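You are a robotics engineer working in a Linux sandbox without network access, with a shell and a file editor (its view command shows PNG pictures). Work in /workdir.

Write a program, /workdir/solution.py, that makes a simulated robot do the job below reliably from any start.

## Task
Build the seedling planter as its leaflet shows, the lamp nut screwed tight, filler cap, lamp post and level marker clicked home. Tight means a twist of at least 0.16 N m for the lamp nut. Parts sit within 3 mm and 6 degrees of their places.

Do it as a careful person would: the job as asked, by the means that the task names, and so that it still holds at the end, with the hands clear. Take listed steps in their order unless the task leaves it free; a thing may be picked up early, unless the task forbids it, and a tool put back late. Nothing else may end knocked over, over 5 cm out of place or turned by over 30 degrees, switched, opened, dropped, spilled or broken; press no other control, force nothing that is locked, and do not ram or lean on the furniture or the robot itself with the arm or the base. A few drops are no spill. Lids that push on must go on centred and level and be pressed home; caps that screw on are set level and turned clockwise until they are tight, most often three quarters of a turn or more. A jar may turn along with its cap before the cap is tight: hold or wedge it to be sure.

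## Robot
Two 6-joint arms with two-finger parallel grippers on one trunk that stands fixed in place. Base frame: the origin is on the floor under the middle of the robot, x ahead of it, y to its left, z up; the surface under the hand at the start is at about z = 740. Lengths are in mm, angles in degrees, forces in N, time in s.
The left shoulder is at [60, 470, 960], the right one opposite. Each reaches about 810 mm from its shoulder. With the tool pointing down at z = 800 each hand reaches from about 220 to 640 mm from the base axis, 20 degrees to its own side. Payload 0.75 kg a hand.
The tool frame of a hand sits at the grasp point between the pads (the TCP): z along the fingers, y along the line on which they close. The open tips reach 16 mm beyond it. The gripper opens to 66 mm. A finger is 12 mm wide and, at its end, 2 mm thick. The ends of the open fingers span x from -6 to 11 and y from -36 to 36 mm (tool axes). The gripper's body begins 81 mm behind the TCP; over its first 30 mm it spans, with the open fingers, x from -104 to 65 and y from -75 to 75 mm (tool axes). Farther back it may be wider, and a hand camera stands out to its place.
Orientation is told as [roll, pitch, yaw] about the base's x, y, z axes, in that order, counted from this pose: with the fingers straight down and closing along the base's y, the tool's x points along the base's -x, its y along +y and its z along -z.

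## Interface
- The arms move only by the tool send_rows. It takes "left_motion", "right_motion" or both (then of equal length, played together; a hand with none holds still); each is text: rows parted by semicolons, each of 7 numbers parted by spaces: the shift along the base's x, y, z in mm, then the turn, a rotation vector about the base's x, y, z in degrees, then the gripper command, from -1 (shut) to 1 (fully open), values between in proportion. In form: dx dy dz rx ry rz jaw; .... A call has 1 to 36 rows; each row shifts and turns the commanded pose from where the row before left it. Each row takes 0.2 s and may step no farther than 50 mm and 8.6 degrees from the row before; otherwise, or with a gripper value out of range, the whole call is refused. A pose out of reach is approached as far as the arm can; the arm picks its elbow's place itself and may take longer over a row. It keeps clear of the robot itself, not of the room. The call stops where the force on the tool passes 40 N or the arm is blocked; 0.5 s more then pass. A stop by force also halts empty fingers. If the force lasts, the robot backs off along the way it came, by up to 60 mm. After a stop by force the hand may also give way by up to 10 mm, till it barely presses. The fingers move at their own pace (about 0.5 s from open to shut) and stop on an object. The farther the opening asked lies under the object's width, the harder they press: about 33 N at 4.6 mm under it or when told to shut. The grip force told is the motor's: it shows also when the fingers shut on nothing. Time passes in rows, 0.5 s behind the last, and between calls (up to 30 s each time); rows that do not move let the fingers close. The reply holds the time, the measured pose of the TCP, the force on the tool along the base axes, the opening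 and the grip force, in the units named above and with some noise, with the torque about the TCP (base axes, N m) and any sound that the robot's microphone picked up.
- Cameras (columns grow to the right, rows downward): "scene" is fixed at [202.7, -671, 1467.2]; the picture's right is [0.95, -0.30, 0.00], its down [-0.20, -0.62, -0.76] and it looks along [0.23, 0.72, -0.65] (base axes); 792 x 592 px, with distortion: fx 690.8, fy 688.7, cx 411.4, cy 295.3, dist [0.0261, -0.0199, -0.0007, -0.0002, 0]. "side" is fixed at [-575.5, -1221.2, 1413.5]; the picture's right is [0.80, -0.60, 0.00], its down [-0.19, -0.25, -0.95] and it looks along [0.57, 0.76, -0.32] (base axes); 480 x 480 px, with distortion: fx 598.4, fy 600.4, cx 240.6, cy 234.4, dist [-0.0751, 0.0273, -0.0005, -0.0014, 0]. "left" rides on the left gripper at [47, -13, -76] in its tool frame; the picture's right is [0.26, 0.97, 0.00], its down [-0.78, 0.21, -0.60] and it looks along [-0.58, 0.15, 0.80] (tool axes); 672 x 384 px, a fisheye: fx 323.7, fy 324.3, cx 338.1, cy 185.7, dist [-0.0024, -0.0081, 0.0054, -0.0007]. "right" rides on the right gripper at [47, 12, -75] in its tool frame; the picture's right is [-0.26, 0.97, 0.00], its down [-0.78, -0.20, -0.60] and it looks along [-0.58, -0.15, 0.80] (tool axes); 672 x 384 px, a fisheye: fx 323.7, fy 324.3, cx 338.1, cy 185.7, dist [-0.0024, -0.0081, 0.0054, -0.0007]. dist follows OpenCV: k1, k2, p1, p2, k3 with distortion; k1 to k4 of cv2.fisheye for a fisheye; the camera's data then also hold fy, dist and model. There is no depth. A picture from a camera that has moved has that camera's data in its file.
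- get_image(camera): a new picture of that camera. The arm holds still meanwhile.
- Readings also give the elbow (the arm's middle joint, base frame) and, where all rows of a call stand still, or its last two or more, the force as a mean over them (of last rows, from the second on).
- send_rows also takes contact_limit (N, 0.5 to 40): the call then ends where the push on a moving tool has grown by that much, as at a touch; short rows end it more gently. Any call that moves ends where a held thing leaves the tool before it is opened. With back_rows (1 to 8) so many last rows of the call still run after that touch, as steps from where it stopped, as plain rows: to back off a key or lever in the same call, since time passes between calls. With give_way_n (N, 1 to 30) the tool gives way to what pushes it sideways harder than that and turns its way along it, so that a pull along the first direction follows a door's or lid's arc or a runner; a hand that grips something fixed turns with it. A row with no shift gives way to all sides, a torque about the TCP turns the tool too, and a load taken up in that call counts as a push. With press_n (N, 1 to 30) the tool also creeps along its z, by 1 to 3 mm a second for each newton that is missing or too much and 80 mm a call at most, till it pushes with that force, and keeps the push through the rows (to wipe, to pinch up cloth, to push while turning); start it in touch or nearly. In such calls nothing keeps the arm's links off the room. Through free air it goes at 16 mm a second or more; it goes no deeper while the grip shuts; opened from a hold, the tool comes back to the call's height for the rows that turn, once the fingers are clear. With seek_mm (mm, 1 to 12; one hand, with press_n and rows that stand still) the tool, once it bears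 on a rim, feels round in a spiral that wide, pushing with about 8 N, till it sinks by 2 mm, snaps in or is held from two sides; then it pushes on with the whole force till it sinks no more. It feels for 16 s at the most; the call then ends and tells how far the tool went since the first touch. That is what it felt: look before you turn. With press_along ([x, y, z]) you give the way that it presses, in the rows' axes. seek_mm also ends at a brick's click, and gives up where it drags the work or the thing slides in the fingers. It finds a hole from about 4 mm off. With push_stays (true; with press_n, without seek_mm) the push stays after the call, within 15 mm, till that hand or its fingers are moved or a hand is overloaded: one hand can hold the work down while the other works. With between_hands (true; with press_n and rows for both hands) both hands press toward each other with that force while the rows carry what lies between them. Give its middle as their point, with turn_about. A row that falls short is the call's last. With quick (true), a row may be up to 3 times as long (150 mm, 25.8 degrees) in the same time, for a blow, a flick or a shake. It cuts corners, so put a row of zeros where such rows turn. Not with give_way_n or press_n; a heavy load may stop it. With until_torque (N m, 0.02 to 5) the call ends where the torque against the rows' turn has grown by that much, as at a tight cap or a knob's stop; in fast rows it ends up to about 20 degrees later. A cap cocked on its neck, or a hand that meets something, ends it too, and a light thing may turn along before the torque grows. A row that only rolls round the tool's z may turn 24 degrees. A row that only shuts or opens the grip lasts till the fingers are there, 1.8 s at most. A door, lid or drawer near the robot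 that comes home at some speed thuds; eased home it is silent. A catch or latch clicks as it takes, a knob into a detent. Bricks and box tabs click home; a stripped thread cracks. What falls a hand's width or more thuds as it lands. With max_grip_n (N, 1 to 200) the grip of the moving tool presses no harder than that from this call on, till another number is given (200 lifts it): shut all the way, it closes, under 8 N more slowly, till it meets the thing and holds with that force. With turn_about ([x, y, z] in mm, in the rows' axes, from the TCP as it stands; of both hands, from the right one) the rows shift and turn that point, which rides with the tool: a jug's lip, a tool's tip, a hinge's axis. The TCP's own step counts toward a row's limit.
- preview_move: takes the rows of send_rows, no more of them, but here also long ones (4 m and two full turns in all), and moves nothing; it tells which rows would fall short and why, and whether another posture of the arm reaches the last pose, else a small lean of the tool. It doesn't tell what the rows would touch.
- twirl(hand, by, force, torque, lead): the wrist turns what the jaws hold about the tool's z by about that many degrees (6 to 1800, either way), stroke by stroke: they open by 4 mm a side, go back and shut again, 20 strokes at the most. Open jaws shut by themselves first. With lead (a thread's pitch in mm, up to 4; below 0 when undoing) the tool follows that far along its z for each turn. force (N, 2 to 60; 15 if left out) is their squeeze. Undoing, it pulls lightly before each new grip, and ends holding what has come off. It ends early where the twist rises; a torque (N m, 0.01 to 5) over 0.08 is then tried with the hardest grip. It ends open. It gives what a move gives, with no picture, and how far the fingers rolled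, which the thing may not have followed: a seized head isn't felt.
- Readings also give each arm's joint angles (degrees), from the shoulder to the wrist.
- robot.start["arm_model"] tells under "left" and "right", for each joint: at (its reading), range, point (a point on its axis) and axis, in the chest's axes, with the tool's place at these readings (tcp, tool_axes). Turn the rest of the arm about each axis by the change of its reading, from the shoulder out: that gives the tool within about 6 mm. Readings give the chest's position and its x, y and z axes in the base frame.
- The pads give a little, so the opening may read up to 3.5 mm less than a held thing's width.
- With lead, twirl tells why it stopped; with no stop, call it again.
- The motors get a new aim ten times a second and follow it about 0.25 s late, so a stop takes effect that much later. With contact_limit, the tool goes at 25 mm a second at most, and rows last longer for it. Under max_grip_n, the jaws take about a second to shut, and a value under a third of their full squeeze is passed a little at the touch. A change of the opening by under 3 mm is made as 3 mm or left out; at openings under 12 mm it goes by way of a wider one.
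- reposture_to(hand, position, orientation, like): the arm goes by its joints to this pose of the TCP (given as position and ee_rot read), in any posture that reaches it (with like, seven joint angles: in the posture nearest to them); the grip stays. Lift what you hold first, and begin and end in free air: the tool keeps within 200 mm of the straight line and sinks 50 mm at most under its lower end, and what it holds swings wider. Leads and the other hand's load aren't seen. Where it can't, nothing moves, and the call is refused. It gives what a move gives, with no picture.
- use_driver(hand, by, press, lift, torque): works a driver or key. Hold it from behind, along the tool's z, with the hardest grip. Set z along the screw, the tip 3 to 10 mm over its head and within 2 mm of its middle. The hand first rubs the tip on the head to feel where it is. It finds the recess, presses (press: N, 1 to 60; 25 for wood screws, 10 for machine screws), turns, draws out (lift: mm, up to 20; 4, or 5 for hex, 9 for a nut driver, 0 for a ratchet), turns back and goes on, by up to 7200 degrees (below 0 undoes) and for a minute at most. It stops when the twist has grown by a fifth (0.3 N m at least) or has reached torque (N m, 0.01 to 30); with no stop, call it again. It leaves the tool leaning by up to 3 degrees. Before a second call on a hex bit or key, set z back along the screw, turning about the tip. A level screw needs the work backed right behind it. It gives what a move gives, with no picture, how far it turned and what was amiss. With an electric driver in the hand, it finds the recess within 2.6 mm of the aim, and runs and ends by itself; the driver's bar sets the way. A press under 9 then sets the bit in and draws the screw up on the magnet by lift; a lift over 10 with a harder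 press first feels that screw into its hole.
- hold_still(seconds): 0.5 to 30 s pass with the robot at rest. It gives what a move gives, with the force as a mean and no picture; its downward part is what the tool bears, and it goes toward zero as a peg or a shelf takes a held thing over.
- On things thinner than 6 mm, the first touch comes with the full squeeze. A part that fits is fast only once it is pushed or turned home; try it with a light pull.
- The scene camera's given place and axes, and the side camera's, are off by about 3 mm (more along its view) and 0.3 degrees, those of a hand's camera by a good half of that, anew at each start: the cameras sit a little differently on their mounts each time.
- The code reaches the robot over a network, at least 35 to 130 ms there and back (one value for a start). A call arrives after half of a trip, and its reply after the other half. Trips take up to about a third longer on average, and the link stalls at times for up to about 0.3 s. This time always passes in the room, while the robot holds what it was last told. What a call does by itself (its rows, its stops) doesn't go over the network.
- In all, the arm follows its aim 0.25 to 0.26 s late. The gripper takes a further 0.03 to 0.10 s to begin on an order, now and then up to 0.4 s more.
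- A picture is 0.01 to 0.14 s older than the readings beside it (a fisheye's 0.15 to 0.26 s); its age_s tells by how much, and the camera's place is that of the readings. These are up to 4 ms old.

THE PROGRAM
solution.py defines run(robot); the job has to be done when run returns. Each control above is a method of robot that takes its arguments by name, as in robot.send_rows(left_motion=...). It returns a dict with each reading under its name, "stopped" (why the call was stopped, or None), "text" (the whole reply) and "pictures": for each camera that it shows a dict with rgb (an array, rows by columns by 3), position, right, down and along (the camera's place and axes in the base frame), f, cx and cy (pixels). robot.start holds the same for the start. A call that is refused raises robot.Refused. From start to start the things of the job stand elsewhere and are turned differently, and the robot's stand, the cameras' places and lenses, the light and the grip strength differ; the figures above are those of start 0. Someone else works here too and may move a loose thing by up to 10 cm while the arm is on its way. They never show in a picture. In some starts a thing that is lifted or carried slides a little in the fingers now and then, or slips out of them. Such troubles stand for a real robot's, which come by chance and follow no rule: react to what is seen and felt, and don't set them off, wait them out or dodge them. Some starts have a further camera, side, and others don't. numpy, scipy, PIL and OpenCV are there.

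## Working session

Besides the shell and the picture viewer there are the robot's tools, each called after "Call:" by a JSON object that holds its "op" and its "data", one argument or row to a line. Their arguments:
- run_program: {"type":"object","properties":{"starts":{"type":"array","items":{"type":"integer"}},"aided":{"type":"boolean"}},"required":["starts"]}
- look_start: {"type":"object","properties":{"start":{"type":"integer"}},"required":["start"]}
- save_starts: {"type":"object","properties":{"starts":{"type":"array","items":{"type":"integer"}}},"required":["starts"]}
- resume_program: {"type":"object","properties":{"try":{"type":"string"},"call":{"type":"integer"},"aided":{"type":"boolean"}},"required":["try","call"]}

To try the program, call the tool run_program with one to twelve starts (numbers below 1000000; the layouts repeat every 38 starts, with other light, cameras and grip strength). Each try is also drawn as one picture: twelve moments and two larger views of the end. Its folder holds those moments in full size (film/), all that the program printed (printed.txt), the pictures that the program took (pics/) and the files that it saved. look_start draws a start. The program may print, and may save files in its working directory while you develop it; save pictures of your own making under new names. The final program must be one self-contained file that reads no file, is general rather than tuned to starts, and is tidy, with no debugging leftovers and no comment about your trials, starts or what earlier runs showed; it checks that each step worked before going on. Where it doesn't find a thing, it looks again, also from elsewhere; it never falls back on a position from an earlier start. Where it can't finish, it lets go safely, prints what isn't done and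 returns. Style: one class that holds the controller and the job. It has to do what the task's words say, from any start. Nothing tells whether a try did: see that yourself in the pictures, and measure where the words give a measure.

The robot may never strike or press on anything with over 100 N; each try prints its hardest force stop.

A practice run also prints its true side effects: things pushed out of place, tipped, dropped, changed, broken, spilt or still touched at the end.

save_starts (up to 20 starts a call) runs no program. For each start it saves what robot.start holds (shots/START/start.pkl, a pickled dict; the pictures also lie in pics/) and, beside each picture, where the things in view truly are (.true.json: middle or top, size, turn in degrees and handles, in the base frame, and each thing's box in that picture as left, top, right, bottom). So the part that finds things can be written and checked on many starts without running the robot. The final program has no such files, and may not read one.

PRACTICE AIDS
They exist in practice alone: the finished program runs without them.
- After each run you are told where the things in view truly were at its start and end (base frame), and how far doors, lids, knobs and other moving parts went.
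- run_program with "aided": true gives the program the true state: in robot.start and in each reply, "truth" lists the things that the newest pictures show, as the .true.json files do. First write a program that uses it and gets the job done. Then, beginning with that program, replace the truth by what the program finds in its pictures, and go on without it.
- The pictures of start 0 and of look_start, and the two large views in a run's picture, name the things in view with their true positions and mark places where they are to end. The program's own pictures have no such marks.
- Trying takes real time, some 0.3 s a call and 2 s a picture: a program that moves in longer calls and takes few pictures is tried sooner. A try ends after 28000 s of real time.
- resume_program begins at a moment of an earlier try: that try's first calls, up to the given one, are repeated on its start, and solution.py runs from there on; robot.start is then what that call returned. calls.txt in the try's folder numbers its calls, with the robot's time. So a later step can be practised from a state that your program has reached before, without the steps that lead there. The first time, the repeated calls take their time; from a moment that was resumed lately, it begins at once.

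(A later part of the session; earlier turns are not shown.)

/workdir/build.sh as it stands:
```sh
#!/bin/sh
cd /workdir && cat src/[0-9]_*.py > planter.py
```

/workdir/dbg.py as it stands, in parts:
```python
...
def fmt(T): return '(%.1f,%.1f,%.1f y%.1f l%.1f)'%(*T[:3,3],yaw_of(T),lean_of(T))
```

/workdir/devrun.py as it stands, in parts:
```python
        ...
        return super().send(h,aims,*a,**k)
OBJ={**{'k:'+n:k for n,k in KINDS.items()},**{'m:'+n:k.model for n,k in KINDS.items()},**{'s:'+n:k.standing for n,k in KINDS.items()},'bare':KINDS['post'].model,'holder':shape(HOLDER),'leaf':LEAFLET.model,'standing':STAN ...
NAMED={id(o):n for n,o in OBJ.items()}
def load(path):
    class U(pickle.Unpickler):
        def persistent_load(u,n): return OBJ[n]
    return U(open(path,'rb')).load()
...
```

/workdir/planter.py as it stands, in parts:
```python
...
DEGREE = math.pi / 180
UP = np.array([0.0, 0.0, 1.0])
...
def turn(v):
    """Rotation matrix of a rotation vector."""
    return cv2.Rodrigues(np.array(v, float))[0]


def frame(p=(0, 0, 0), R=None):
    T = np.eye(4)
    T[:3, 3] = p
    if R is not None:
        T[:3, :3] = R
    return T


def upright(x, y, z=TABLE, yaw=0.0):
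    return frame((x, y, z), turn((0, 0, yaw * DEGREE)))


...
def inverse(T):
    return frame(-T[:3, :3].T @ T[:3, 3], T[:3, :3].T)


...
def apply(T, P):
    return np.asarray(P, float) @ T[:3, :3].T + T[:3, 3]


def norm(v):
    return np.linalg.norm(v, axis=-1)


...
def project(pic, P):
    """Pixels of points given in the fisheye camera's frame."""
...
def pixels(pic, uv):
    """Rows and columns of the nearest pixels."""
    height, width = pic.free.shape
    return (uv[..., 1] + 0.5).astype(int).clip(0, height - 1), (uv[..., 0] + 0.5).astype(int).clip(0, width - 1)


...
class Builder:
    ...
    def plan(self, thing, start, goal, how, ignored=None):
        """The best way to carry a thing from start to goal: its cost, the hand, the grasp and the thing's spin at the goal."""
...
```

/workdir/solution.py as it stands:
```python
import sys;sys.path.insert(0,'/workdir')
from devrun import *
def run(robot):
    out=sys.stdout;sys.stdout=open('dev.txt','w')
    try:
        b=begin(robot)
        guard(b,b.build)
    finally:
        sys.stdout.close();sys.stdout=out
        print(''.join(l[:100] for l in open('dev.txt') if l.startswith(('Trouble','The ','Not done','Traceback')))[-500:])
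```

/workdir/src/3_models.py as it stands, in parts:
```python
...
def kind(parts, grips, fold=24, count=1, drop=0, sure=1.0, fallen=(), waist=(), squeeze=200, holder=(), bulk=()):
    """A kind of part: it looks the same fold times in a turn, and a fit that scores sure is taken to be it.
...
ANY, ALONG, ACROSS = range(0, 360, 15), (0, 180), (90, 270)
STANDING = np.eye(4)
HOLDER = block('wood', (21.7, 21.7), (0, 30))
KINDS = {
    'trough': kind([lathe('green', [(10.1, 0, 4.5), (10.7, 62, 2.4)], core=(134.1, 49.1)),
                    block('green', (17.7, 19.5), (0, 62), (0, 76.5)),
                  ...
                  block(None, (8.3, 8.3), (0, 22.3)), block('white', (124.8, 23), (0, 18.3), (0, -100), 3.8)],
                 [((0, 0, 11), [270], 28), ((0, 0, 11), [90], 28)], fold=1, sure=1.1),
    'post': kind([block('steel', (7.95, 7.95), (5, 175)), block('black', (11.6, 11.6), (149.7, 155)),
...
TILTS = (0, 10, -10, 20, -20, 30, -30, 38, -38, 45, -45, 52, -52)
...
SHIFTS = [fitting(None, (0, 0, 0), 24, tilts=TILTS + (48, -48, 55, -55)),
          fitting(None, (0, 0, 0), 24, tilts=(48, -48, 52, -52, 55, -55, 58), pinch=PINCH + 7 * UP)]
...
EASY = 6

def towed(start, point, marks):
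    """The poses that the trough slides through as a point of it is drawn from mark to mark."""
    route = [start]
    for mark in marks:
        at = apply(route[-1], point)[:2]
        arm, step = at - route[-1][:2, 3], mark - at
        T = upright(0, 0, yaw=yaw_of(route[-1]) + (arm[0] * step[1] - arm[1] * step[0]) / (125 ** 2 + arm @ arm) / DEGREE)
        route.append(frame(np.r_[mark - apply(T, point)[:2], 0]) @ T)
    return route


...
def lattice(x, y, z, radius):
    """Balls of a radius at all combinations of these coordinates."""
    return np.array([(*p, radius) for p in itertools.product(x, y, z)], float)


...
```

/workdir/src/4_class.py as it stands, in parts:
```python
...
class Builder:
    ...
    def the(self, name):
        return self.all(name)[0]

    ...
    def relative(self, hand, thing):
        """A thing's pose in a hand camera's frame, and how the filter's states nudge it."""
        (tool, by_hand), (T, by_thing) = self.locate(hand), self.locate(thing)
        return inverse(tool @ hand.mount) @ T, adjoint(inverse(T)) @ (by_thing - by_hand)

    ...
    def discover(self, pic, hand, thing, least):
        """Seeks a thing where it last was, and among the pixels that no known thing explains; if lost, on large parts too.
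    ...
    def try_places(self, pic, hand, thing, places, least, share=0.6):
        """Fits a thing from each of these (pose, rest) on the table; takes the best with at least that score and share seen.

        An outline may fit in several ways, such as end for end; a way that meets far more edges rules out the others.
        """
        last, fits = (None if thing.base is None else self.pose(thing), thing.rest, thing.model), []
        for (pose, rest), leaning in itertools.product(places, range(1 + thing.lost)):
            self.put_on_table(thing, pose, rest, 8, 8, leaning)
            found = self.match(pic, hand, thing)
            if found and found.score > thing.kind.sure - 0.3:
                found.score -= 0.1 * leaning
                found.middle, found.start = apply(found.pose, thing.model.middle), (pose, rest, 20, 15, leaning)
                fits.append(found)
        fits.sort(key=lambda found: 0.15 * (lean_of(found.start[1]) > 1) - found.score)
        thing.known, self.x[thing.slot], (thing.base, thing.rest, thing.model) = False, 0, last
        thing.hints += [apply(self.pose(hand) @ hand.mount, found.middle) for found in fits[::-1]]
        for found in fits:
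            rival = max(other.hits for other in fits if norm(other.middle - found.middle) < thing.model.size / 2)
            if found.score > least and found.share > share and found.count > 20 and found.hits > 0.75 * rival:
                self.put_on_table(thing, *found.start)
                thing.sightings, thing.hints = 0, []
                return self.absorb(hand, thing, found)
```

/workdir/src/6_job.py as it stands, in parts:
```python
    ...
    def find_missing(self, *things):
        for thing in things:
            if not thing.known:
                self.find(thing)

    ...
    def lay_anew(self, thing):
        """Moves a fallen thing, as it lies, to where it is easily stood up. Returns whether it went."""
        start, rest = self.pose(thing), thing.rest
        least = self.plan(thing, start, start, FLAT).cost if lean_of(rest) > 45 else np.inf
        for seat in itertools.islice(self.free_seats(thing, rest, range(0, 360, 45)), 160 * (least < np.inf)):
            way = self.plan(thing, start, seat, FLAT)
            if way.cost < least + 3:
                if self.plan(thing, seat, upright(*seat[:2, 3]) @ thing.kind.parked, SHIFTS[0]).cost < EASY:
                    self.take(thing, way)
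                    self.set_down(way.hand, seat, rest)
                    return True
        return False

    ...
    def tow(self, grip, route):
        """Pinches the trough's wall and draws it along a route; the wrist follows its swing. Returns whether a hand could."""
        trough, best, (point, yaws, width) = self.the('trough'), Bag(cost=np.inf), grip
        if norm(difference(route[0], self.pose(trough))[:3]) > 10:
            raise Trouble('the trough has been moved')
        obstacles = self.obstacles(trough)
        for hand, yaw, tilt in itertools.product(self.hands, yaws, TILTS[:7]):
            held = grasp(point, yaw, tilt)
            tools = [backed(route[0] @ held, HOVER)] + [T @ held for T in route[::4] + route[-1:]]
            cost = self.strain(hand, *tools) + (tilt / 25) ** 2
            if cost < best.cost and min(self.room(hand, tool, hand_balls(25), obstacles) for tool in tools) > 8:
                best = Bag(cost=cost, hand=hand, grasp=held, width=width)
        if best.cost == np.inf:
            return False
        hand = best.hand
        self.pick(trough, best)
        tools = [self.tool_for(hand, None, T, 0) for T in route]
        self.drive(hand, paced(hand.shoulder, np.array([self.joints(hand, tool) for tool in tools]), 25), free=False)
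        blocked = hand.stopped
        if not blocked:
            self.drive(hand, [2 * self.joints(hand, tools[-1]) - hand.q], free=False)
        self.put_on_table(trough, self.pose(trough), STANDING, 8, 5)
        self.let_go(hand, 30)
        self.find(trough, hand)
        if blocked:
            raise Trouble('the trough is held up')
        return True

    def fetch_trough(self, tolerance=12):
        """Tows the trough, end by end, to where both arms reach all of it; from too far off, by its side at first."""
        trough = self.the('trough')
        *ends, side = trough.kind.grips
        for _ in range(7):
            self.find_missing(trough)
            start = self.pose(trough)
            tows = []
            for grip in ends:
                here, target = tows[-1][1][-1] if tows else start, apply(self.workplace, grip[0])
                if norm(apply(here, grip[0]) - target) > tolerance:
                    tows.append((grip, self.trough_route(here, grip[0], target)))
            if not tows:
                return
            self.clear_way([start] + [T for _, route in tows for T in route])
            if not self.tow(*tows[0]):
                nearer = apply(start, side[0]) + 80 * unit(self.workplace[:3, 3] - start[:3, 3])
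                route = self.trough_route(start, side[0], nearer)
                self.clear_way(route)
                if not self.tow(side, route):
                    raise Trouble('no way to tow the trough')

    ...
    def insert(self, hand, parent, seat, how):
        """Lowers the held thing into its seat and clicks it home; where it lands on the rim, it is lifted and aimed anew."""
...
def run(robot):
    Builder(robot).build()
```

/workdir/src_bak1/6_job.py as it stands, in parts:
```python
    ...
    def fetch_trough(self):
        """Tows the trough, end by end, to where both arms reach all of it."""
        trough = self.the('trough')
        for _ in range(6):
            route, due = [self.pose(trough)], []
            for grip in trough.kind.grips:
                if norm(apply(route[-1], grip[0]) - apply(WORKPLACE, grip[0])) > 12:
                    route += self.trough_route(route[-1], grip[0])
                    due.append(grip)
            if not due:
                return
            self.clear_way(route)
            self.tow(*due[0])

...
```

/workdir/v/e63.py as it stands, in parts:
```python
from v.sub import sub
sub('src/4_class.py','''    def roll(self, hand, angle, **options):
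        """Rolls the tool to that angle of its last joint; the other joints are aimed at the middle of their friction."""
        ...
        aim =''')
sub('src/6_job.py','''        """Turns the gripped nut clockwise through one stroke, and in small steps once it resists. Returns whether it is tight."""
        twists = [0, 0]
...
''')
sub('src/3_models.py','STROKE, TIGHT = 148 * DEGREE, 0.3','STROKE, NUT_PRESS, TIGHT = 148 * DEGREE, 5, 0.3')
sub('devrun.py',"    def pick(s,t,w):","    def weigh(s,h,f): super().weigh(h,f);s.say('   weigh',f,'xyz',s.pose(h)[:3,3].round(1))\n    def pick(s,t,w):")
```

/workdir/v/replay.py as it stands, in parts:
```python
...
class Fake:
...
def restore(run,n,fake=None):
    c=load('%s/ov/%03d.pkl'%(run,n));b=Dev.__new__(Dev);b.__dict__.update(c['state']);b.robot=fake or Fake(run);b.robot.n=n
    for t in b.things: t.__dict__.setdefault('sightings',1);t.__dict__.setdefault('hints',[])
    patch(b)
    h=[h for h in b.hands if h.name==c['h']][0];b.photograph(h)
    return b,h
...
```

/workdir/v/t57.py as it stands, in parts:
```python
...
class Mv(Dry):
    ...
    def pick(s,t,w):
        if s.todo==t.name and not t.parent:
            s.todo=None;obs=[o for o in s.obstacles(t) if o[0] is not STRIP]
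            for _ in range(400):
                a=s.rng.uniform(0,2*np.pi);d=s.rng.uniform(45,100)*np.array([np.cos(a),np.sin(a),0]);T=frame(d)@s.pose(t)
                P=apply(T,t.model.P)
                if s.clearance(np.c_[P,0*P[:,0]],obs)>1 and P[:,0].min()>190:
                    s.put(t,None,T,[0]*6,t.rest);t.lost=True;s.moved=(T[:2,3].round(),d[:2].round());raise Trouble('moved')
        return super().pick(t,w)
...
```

View /workdir/v/a.png

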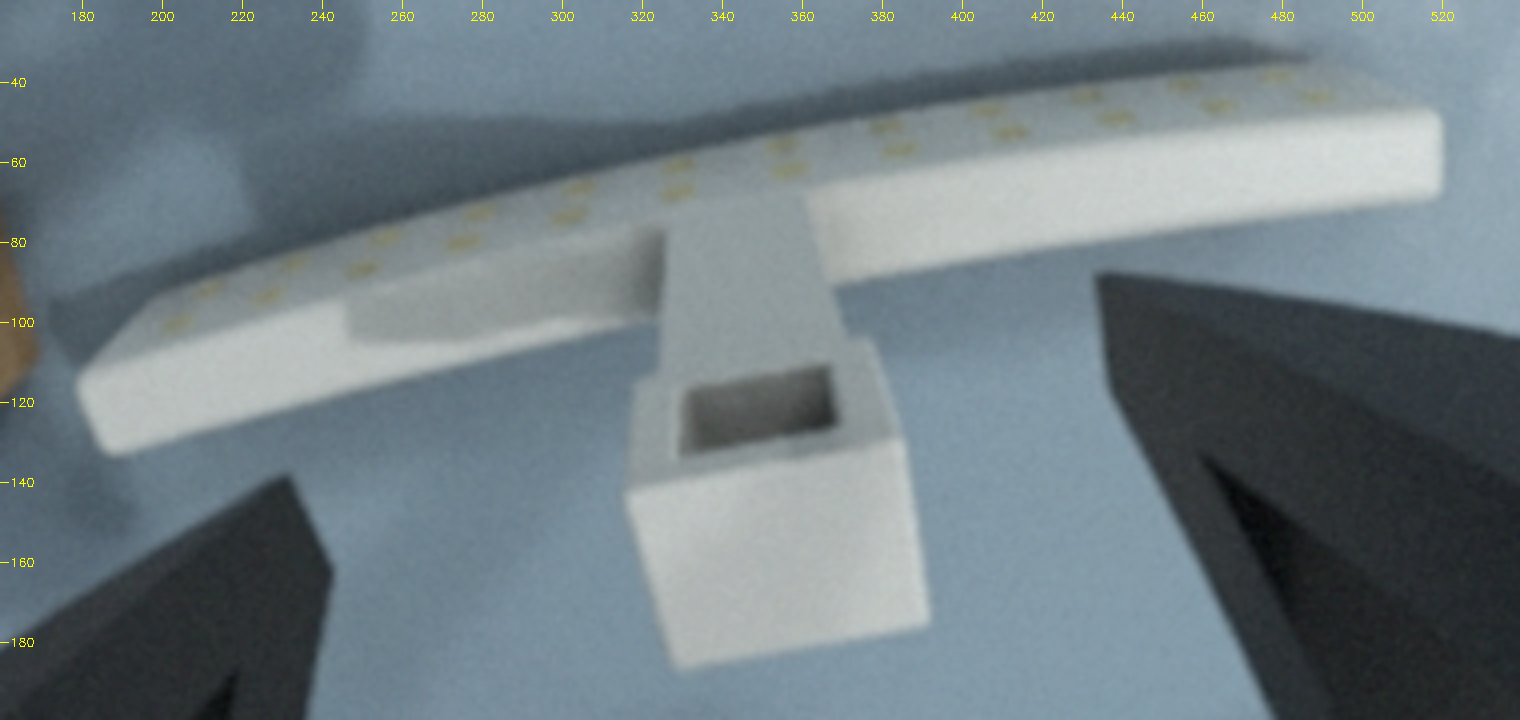

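```bash
cd /workdir; cat > v/e64.py <<'EOF'
from v.sub import sub
sub('src/3_models.py','''                 [((0, 0, 11), [270], 28), ((0, 0, 11), [90], 28)], fold=1, sure=1.1),''',
'''                 [((0, 0, 11), [270], 28), ((0, 0, 11), [90], 28)], fold=1, sure=1.1, fallen=[ON_EDGE, UPSIDE_DOWN]),''')
sub('src/3_models.py','''STANDING = np.eye(4)
''','''STANDING = np.eye(4)
ON_EDGE = frame((0, 9, 123), turn((math.pi / 2, 0, 0)))
UPSIDE_DOWN = frame(22.8 * UP, turn((0, math.pi, 0)) @ turn((-2.2 * DEGREE, 0, 0)))
''')
sub('src/3_models.py','''def towed(start, point, marks):''','''def lamps_on_top(pic, pose):
    """Whether the lamp head, taken to be at pose (camera's frame), shows its underside's yellow lamps on its top."""
    at = pixels(pic, project(pic, apply(pose, lattice(range(-112, 113, 4), range(-118, -81, 3), [18.3], 0)[:, :3])))
    yellow = np.log(pic.rgb[..., 0] / pic.rgb[..., 2])
    dots = (cv2.GaussianBlur(yellow, (0, 0), 1) - cv2.GaussianBlur(yellow, (0, 0), 3))[at][pic.free[at]]
    return pose[:3, 2] @ pose[:3, 3] < 0 and len(dots) > 200 and (dots > 0.05).mean() > 0.02


def towed(start, point, marks):''')
sub('src/4_class.py','''            if found and found.score > thing.kind.sure - 0.3:
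''','''            if found and found.score > thing.kind.sure - 0.3:
                if thing.name == 'head' and thing.lost and lamps_on_top(pic, found.pose):
                    continue
''')
sub('src/6_job.py','''        """Moves a fallen thing, as it lies, to where it is easily stood up. Returns whether it went."""
        start, rest = self.pose(thing), thing.rest
''','''        """Moves a fallen thing to where it is easily stood up; as it lies, unless upside down. Returns whether it went."""
        start, rest = self.pose(thing), ON_EDGE if thing.rest is UPSIDE_DOWN else thing.rest
''')
sub('src/6_job.py','''self.plan(thing, seat, upright(*seat[:2, 3]) @ thing.kind.parked, SHIFTS[0]).cost < EASY''','''self.plan(thing, seat, seat @ inverse(rest) @ thing.kind.parked, SHIFTS[0]).cost < EASY''')
sub('src/6_job.py','''        """Tows the trough, end by end, to where both arms reach all of it; from too far off, by its side at first."""''',
'''        """Tows the trough, end by end, to where both arms reach all of it.

        From far off it goes in shorter stretches, or by its side at first.
        """''')
sub('src/6_job.py','''        for _ in range(7):
            self.find_missing(trough)''','''        for _ in range(9):
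            self.find_missing(trough)''')
sub('src/6_job.py','''            if not self.tow(*tows[0]):
''','''            grip, route = tows[0]
            if not any(self.tow(grip, route[:len(route) // parts + 2]) for parts in (1, 2, 4)):
''')
sub('src/6_job.py','''itertools.product(self.hands, yaws, TILTS[:7])''','''itertools.product(self.hands, yaws, TILTS[:11])''')
sub('devrun.py',"'standing':STANDING,","'standing':STANDING,'edge':ON_EDGE,'upside':UPSIDE_DOWN,")
sub('v/t57.py',"a=s.rng.uniform(0,2*np.pi);d=s.rng.uniform(45,100)","a=s.rng.uniform(0,2*np.pi) if not os.environ.get('OUT') else s.rng.normal(0,.6);d=s.rng.uniform(45+30*(_<200)*bool(os.environ.get('OUT')),100)")
EOF
PYTHONPATH=. python v/e64.py; ./build.sh
cat > v/t60.py <<'EOF'
import sys;sys.path.insert(0,'/workdir')
from v.replay import *
def stat(pic,pose):
    at = pixels(pic, project(pic, apply(pose, lattice(range(-112, 113, 4), range(-118, -81, 3), [18.3], 0)[:, :3])))
    yellow = np.log(pic.rgb[..., 0] / pic.rgb[..., 2])
    dots = (cv2.GaussianBlur(yellow, (0, 0), 1) - cv2.GaussianBlur(yellow, (0, 0), 3))[at][pic.free[at]]
    if len(dots)>200: return np.percentile(dots,98),np.percentile(dots,95)
def go(run):
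    out=[];fake=Fake(run);k=0
    for f in sorted(glob.glob(run+'/ov/*.pkl')):
        n=int(f[-7:-4])
        if 40<n<440 and n%5: continue
        st=load(f)['state'];t=[t for t in st['things'] if t.name=='head'][0]
        if not t.seen or t.parent: continue
        b,h=restore(run,n,fake);t=b.the('head');pose=b.relative(h,t)[0];s=stat(b.pic,pose)
        if s: out.append((s[0],s[1],n,norm(apply(pose,(0,-100,18)))))
    return run[-3:]+' %d '%len(out)+' '.join('%.3f/%.3f #%d %.0f'%o for o in sorted(out)[-3:])
if __name__=='__main__':
    import multiprocessing as mp
    for r in mp.Pool(2).imap(go,sorted(glob.glob('runs/051_*')+glob.glob('runs/046_*'))): print(r,flush=True)
EOF
OMP_NUM_THREADS=1 python v/t60.py
cat > v/t61.py <<'EOF'
import sys;sys.path.insert(0,'/workdir')
from v.replay import *
for n in (515,517,519,521,527):
    b,h=restore('runs/051_start148',n);t=b.the('head');t.known=False;t.lost=True;t.hints=[]
    c=time.time();b.discover(b.pic,h,t,t.kind.sure)
    best=sorted([f for n_,f,o in b.fits],key=lambda f:-f.score)[:3]
    print(n,t.known,fmt(b.pose(t)),' '.join('%.2f/%.2f/%d/%.1f'%(f.support,f.contrast,f.count,f.share) for f in best),[x.round() for x in t.hints[-2:]],'%.0fs'%(time.time()-c))
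    if n==515 and t.known:
        pose=b.relative(h,t)[0]@frame((0,0,18.3),turn((0,np.pi,0)))
        from v.t60 import stat;print(stat(b.pic,pose))
EOF
python v/t61.py
```

```text
127 17 0.045/0.037 #450 303 0.047/0.044 #480 200 0.062/0.057 #18 482
128 18 0.048/0.043 #340 353 0.048/0.046 #20 482 0.051/0.047 #493 192
129 19 0.049/0.046 #275 304 0.049/0.047 #175 293 0.066/0.064 #18 468
130 13 0.042/0.039 #523 205 0.044/0.042 #458 271 0.045/0.042 #465 259
131 19 0.046/0.042 #390 444 0.047/0.045 #180 317 0.048/0.043 #430 246
132 16 0.045/0.040 #531 207 0.045/0.040 #7 368 0.047/0.042 #455 258
133 19 0.049/0.046 #305 386 0.050/0.047 #395 285 0.050/0.047 #480 192
134 17 0.046/0.042 #110 362 0.048/0.025 #420 298 0.049/0.045 #462 195
135 21 0.040/0.036 #370 302 0.044/0.042 #18 467 0.050/0.043 #65 388
136 17 0.049/0.044 #468 193 0.049/0.046 #200 289 0.051/0.048 #390 298
137 16 0.050/0.046 #405 271 0.052/0.048 #15 377 0.052/0.046 #29 390
138 15 0.044/0.039 #410 296 0.046/0.042 #491 197 0.047/0.043 #36 376
139 17 0.049/0.045 #410 367 0.049/0.044 #440 296 0.050/0.045 #420 254
140 16 0.049/0.045 #240 383 0.049/0.044 #18 403 0.051/0.045 #15 410
141 16 0.046/0.043 #29 393 0.054/0.048 #31 428 0.055/0.051 #18 427
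142 19 0.050/0.048 #50 421 0.051/0.045 #395 297 0.072/0.055 #40 530
143 21 0.045/0.043 #500 195 0.045/0.042 #330 335 0.046/0.040 #175 255
144 18 0.052/0.047 #215 428 0.054/0.050 #385 290 0.057/0.051 #55 362
145 19 0.046/0.043 #509 192 0.047/0.043 #400 421 0.052/0.047 #425 265
146 6 0.045/0.039 #4 434 0.046/0.030 #9 364 0.048/0.045 #7 357
147 19 0.052/0.049 #550 206 0.053/0.045 #475 271 0.057/0.052 #468 287
148 13 0.051/0.047 #250 383 0.054/0.048 #75 343 0.058/0.053 #50 521
149 29 0.053/0.050 #135 430 0.054/0.051 #457 289 0.061/0.054 #18 467
150 18 0.049/0.044 #482 194 0.051/0.047 #55 445 0.053/0.047 #425 268
515 True (508.7,-302.9,863.1 y-172.8 l90.0) 0.99/0.81/190/1.0 0.99/0.81/190/1.0 0.82/0.61/187/1.0 [] 2s
(np.float32(0.11032245), np.float32(0.09821066))
517 True (507.8,-303.0,863.1 y-172.7 l90.0) 0.88/0.98/142/0.8 0.86/0.97/138/0.8 0.67/0.91/145/0.8 [] 3s
519 True (507.8,-302.4,863.1 y-172.8 l90.0) 0.96/0.62/153/0.8 0.97/0.62/153/0.8 0.97/0.61/156/0.8 [] 1s
521 False (491.6,-265.5,740.0 y-174.2 l0.0) 0.74/0.46/225/1.0 0.72/0.45/225/1.0 0.75/0.44/225/1.0 [array([ 506., -291.,  808.]), array([ 507., -295.,  808.])] 3s
527 True (508.7,-302.6,863.0 y-172.8 l90.0) 0.82/0.65/122/0.6 0.82/0.56/123/0.6 0.81/0.66/123/0.6 [] 2s
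```

```bash
cd /workdir; ls; wc -l src/*.py planter.py solution.py; grep -n "lamps_on_top" -A28 src/3_models.py | head -80; cat v/t60.py
```

```text
__pycache__
ba.py
build.sh
dbg.py
dev.json
dev.py
dev_solution.py
devrun.py
drop_solution.py
geo.py
geo_old.py
kin.py
models.py
pics
planter.py
runs
shots
solution.py
src
src_bak1
src_bak2
src_bak3
start0
v
vis.py
   248 src/1_geo.py
   284 src/2_eye.py
   268 src/3_models.py
   465 src/4_class.py
   172 src/5_plan.py
   535 src/6_job.py
  1972 planter.py
    10 solution.py
  3954 total
113:def lamps_on_top(pic, pose):
114-    """Whether the lamp head, taken to be at pose (camera's frame), shows its underside's yellow lamps on its top."""
115-    at = pixels(pic, project(pic, apply(pose, lattice(range(-112, 113, 4), range(-118, -81, 3), [18.3], 0)[:, :3])))
116-    yellow = np.log(pic.rgb[..., 0] / pic.rgb[..., 2])
117-    dots = (cv2.GaussianBlur(yellow, (0, 0), 1) - cv2.GaussianBlur(yellow, (0, 0), 3))[at][pic.free[at]]
118-    return pose[:3, 2] @ pose[:3, 3] < 0 and len(dots) > 200 and (dots > 0.05).mean() > 0.02
119-
120-
121-def towed(start, point, marks):
122-    """The poses that the trough slides through as a point of it is drawn from mark to mark."""
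123-    route = [start]
124-    for mark in marks:
125-        at = apply(route[-1], point)[:2]
126-        arm, step = at - route[-1][:2, 3], mark - at
127-        T = upright(0, 0, yaw=yaw_of(route[-1]) + (arm[0] * step[1] - arm[1] * step[0]) / (125 ** 2 + arm @ arm) / DEGREE)
128-        route.append(frame(np.r_[mark - apply(T, point)[:2], 0]) @ T)
129-    return route
130-
131-
132-# ---------------------------------------------------------------- an arm
133-
134-UPPER_ARM, FOREARM, WRIST = np.array([59.6, 0, 300]), 300.0, 199.8
135-FLANGE = np.array([[0, 0, 1], [0, 1, 0], [-1, 0, 0.0]])
136-LIMITS = np.array([(-160, -98, -64, -168, 8, -170), (160, 69.2, 82, 168, 120, 170)]) * DEGREE
137-OVERRUN = np.array([10, 2, 2, 5, 3, 4.5]) * DEGREE
138-COMPLIANCE = np.array([0.27, 0.43, 0.3, 2.0, 0.9, 1.0]) * DEGREE / 1000
139-FRICTION = np.array([0.13, 1.1, 0.5, 0.2, 0.22, 0.18]) * DEGREE
140-LOCAL_LAG = np.array([0.04, 0.12, 0.12, 0.08, 0.1, 0.06]) * DEGREE
141-
import sys;sys.path.insert(0,'/workdir')
from v.replay import *
def stat(pic,pose):
    at = pixels(pic, project(pic, apply(pose, lattice(range(-112, 113, 4), range(-118, -81, 3), [18.3], 0)[:, :3])))
    yellow = np.log(pic.rgb[..., 0] / pic.rgb[..., 2])
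    dots = (cv2.GaussianBlur(yellow, (0, 0), 1) - cv2.GaussianBlur(yellow, (0, 0), 3))[at][pic.free[at]]
    if len(dots)>200: return np.percentile(dots,98),np.percentile(dots,95)
def go(run):
    out=[];fake=Fake(run);k=0
    for f in sorted(glob.glob(run+'/ov/*.pkl')):
        n=int(f[-7:-4])
        if 40<n<440 and n%5: continue
        st=load(f)['state'];t=[t for t in st['things'] if t.name=='head'][0]
        if not t.seen or t.parent: continue
        b,h=restore(run,n,fake);t=b.the('head');pose=b.relative(h,t)[0];s=stat(b.pic,pose)
        if s: out.append((s[0],s[1],n,norm(apply(pose,(0,-100,18)))))
    return run[-3:]+' %d '%len(out)+' '.join('%.3f/%.3f #%d %.0f'%o for o in sorted(out)[-3:])
if __name__=='__main__':
    import multiprocessing as mp
    for r in mp.Pool(2).imap(go,sorted(glob.glob('runs/051_*')+glob.glob('runs/046_*'))): print(r,flush=True)
```

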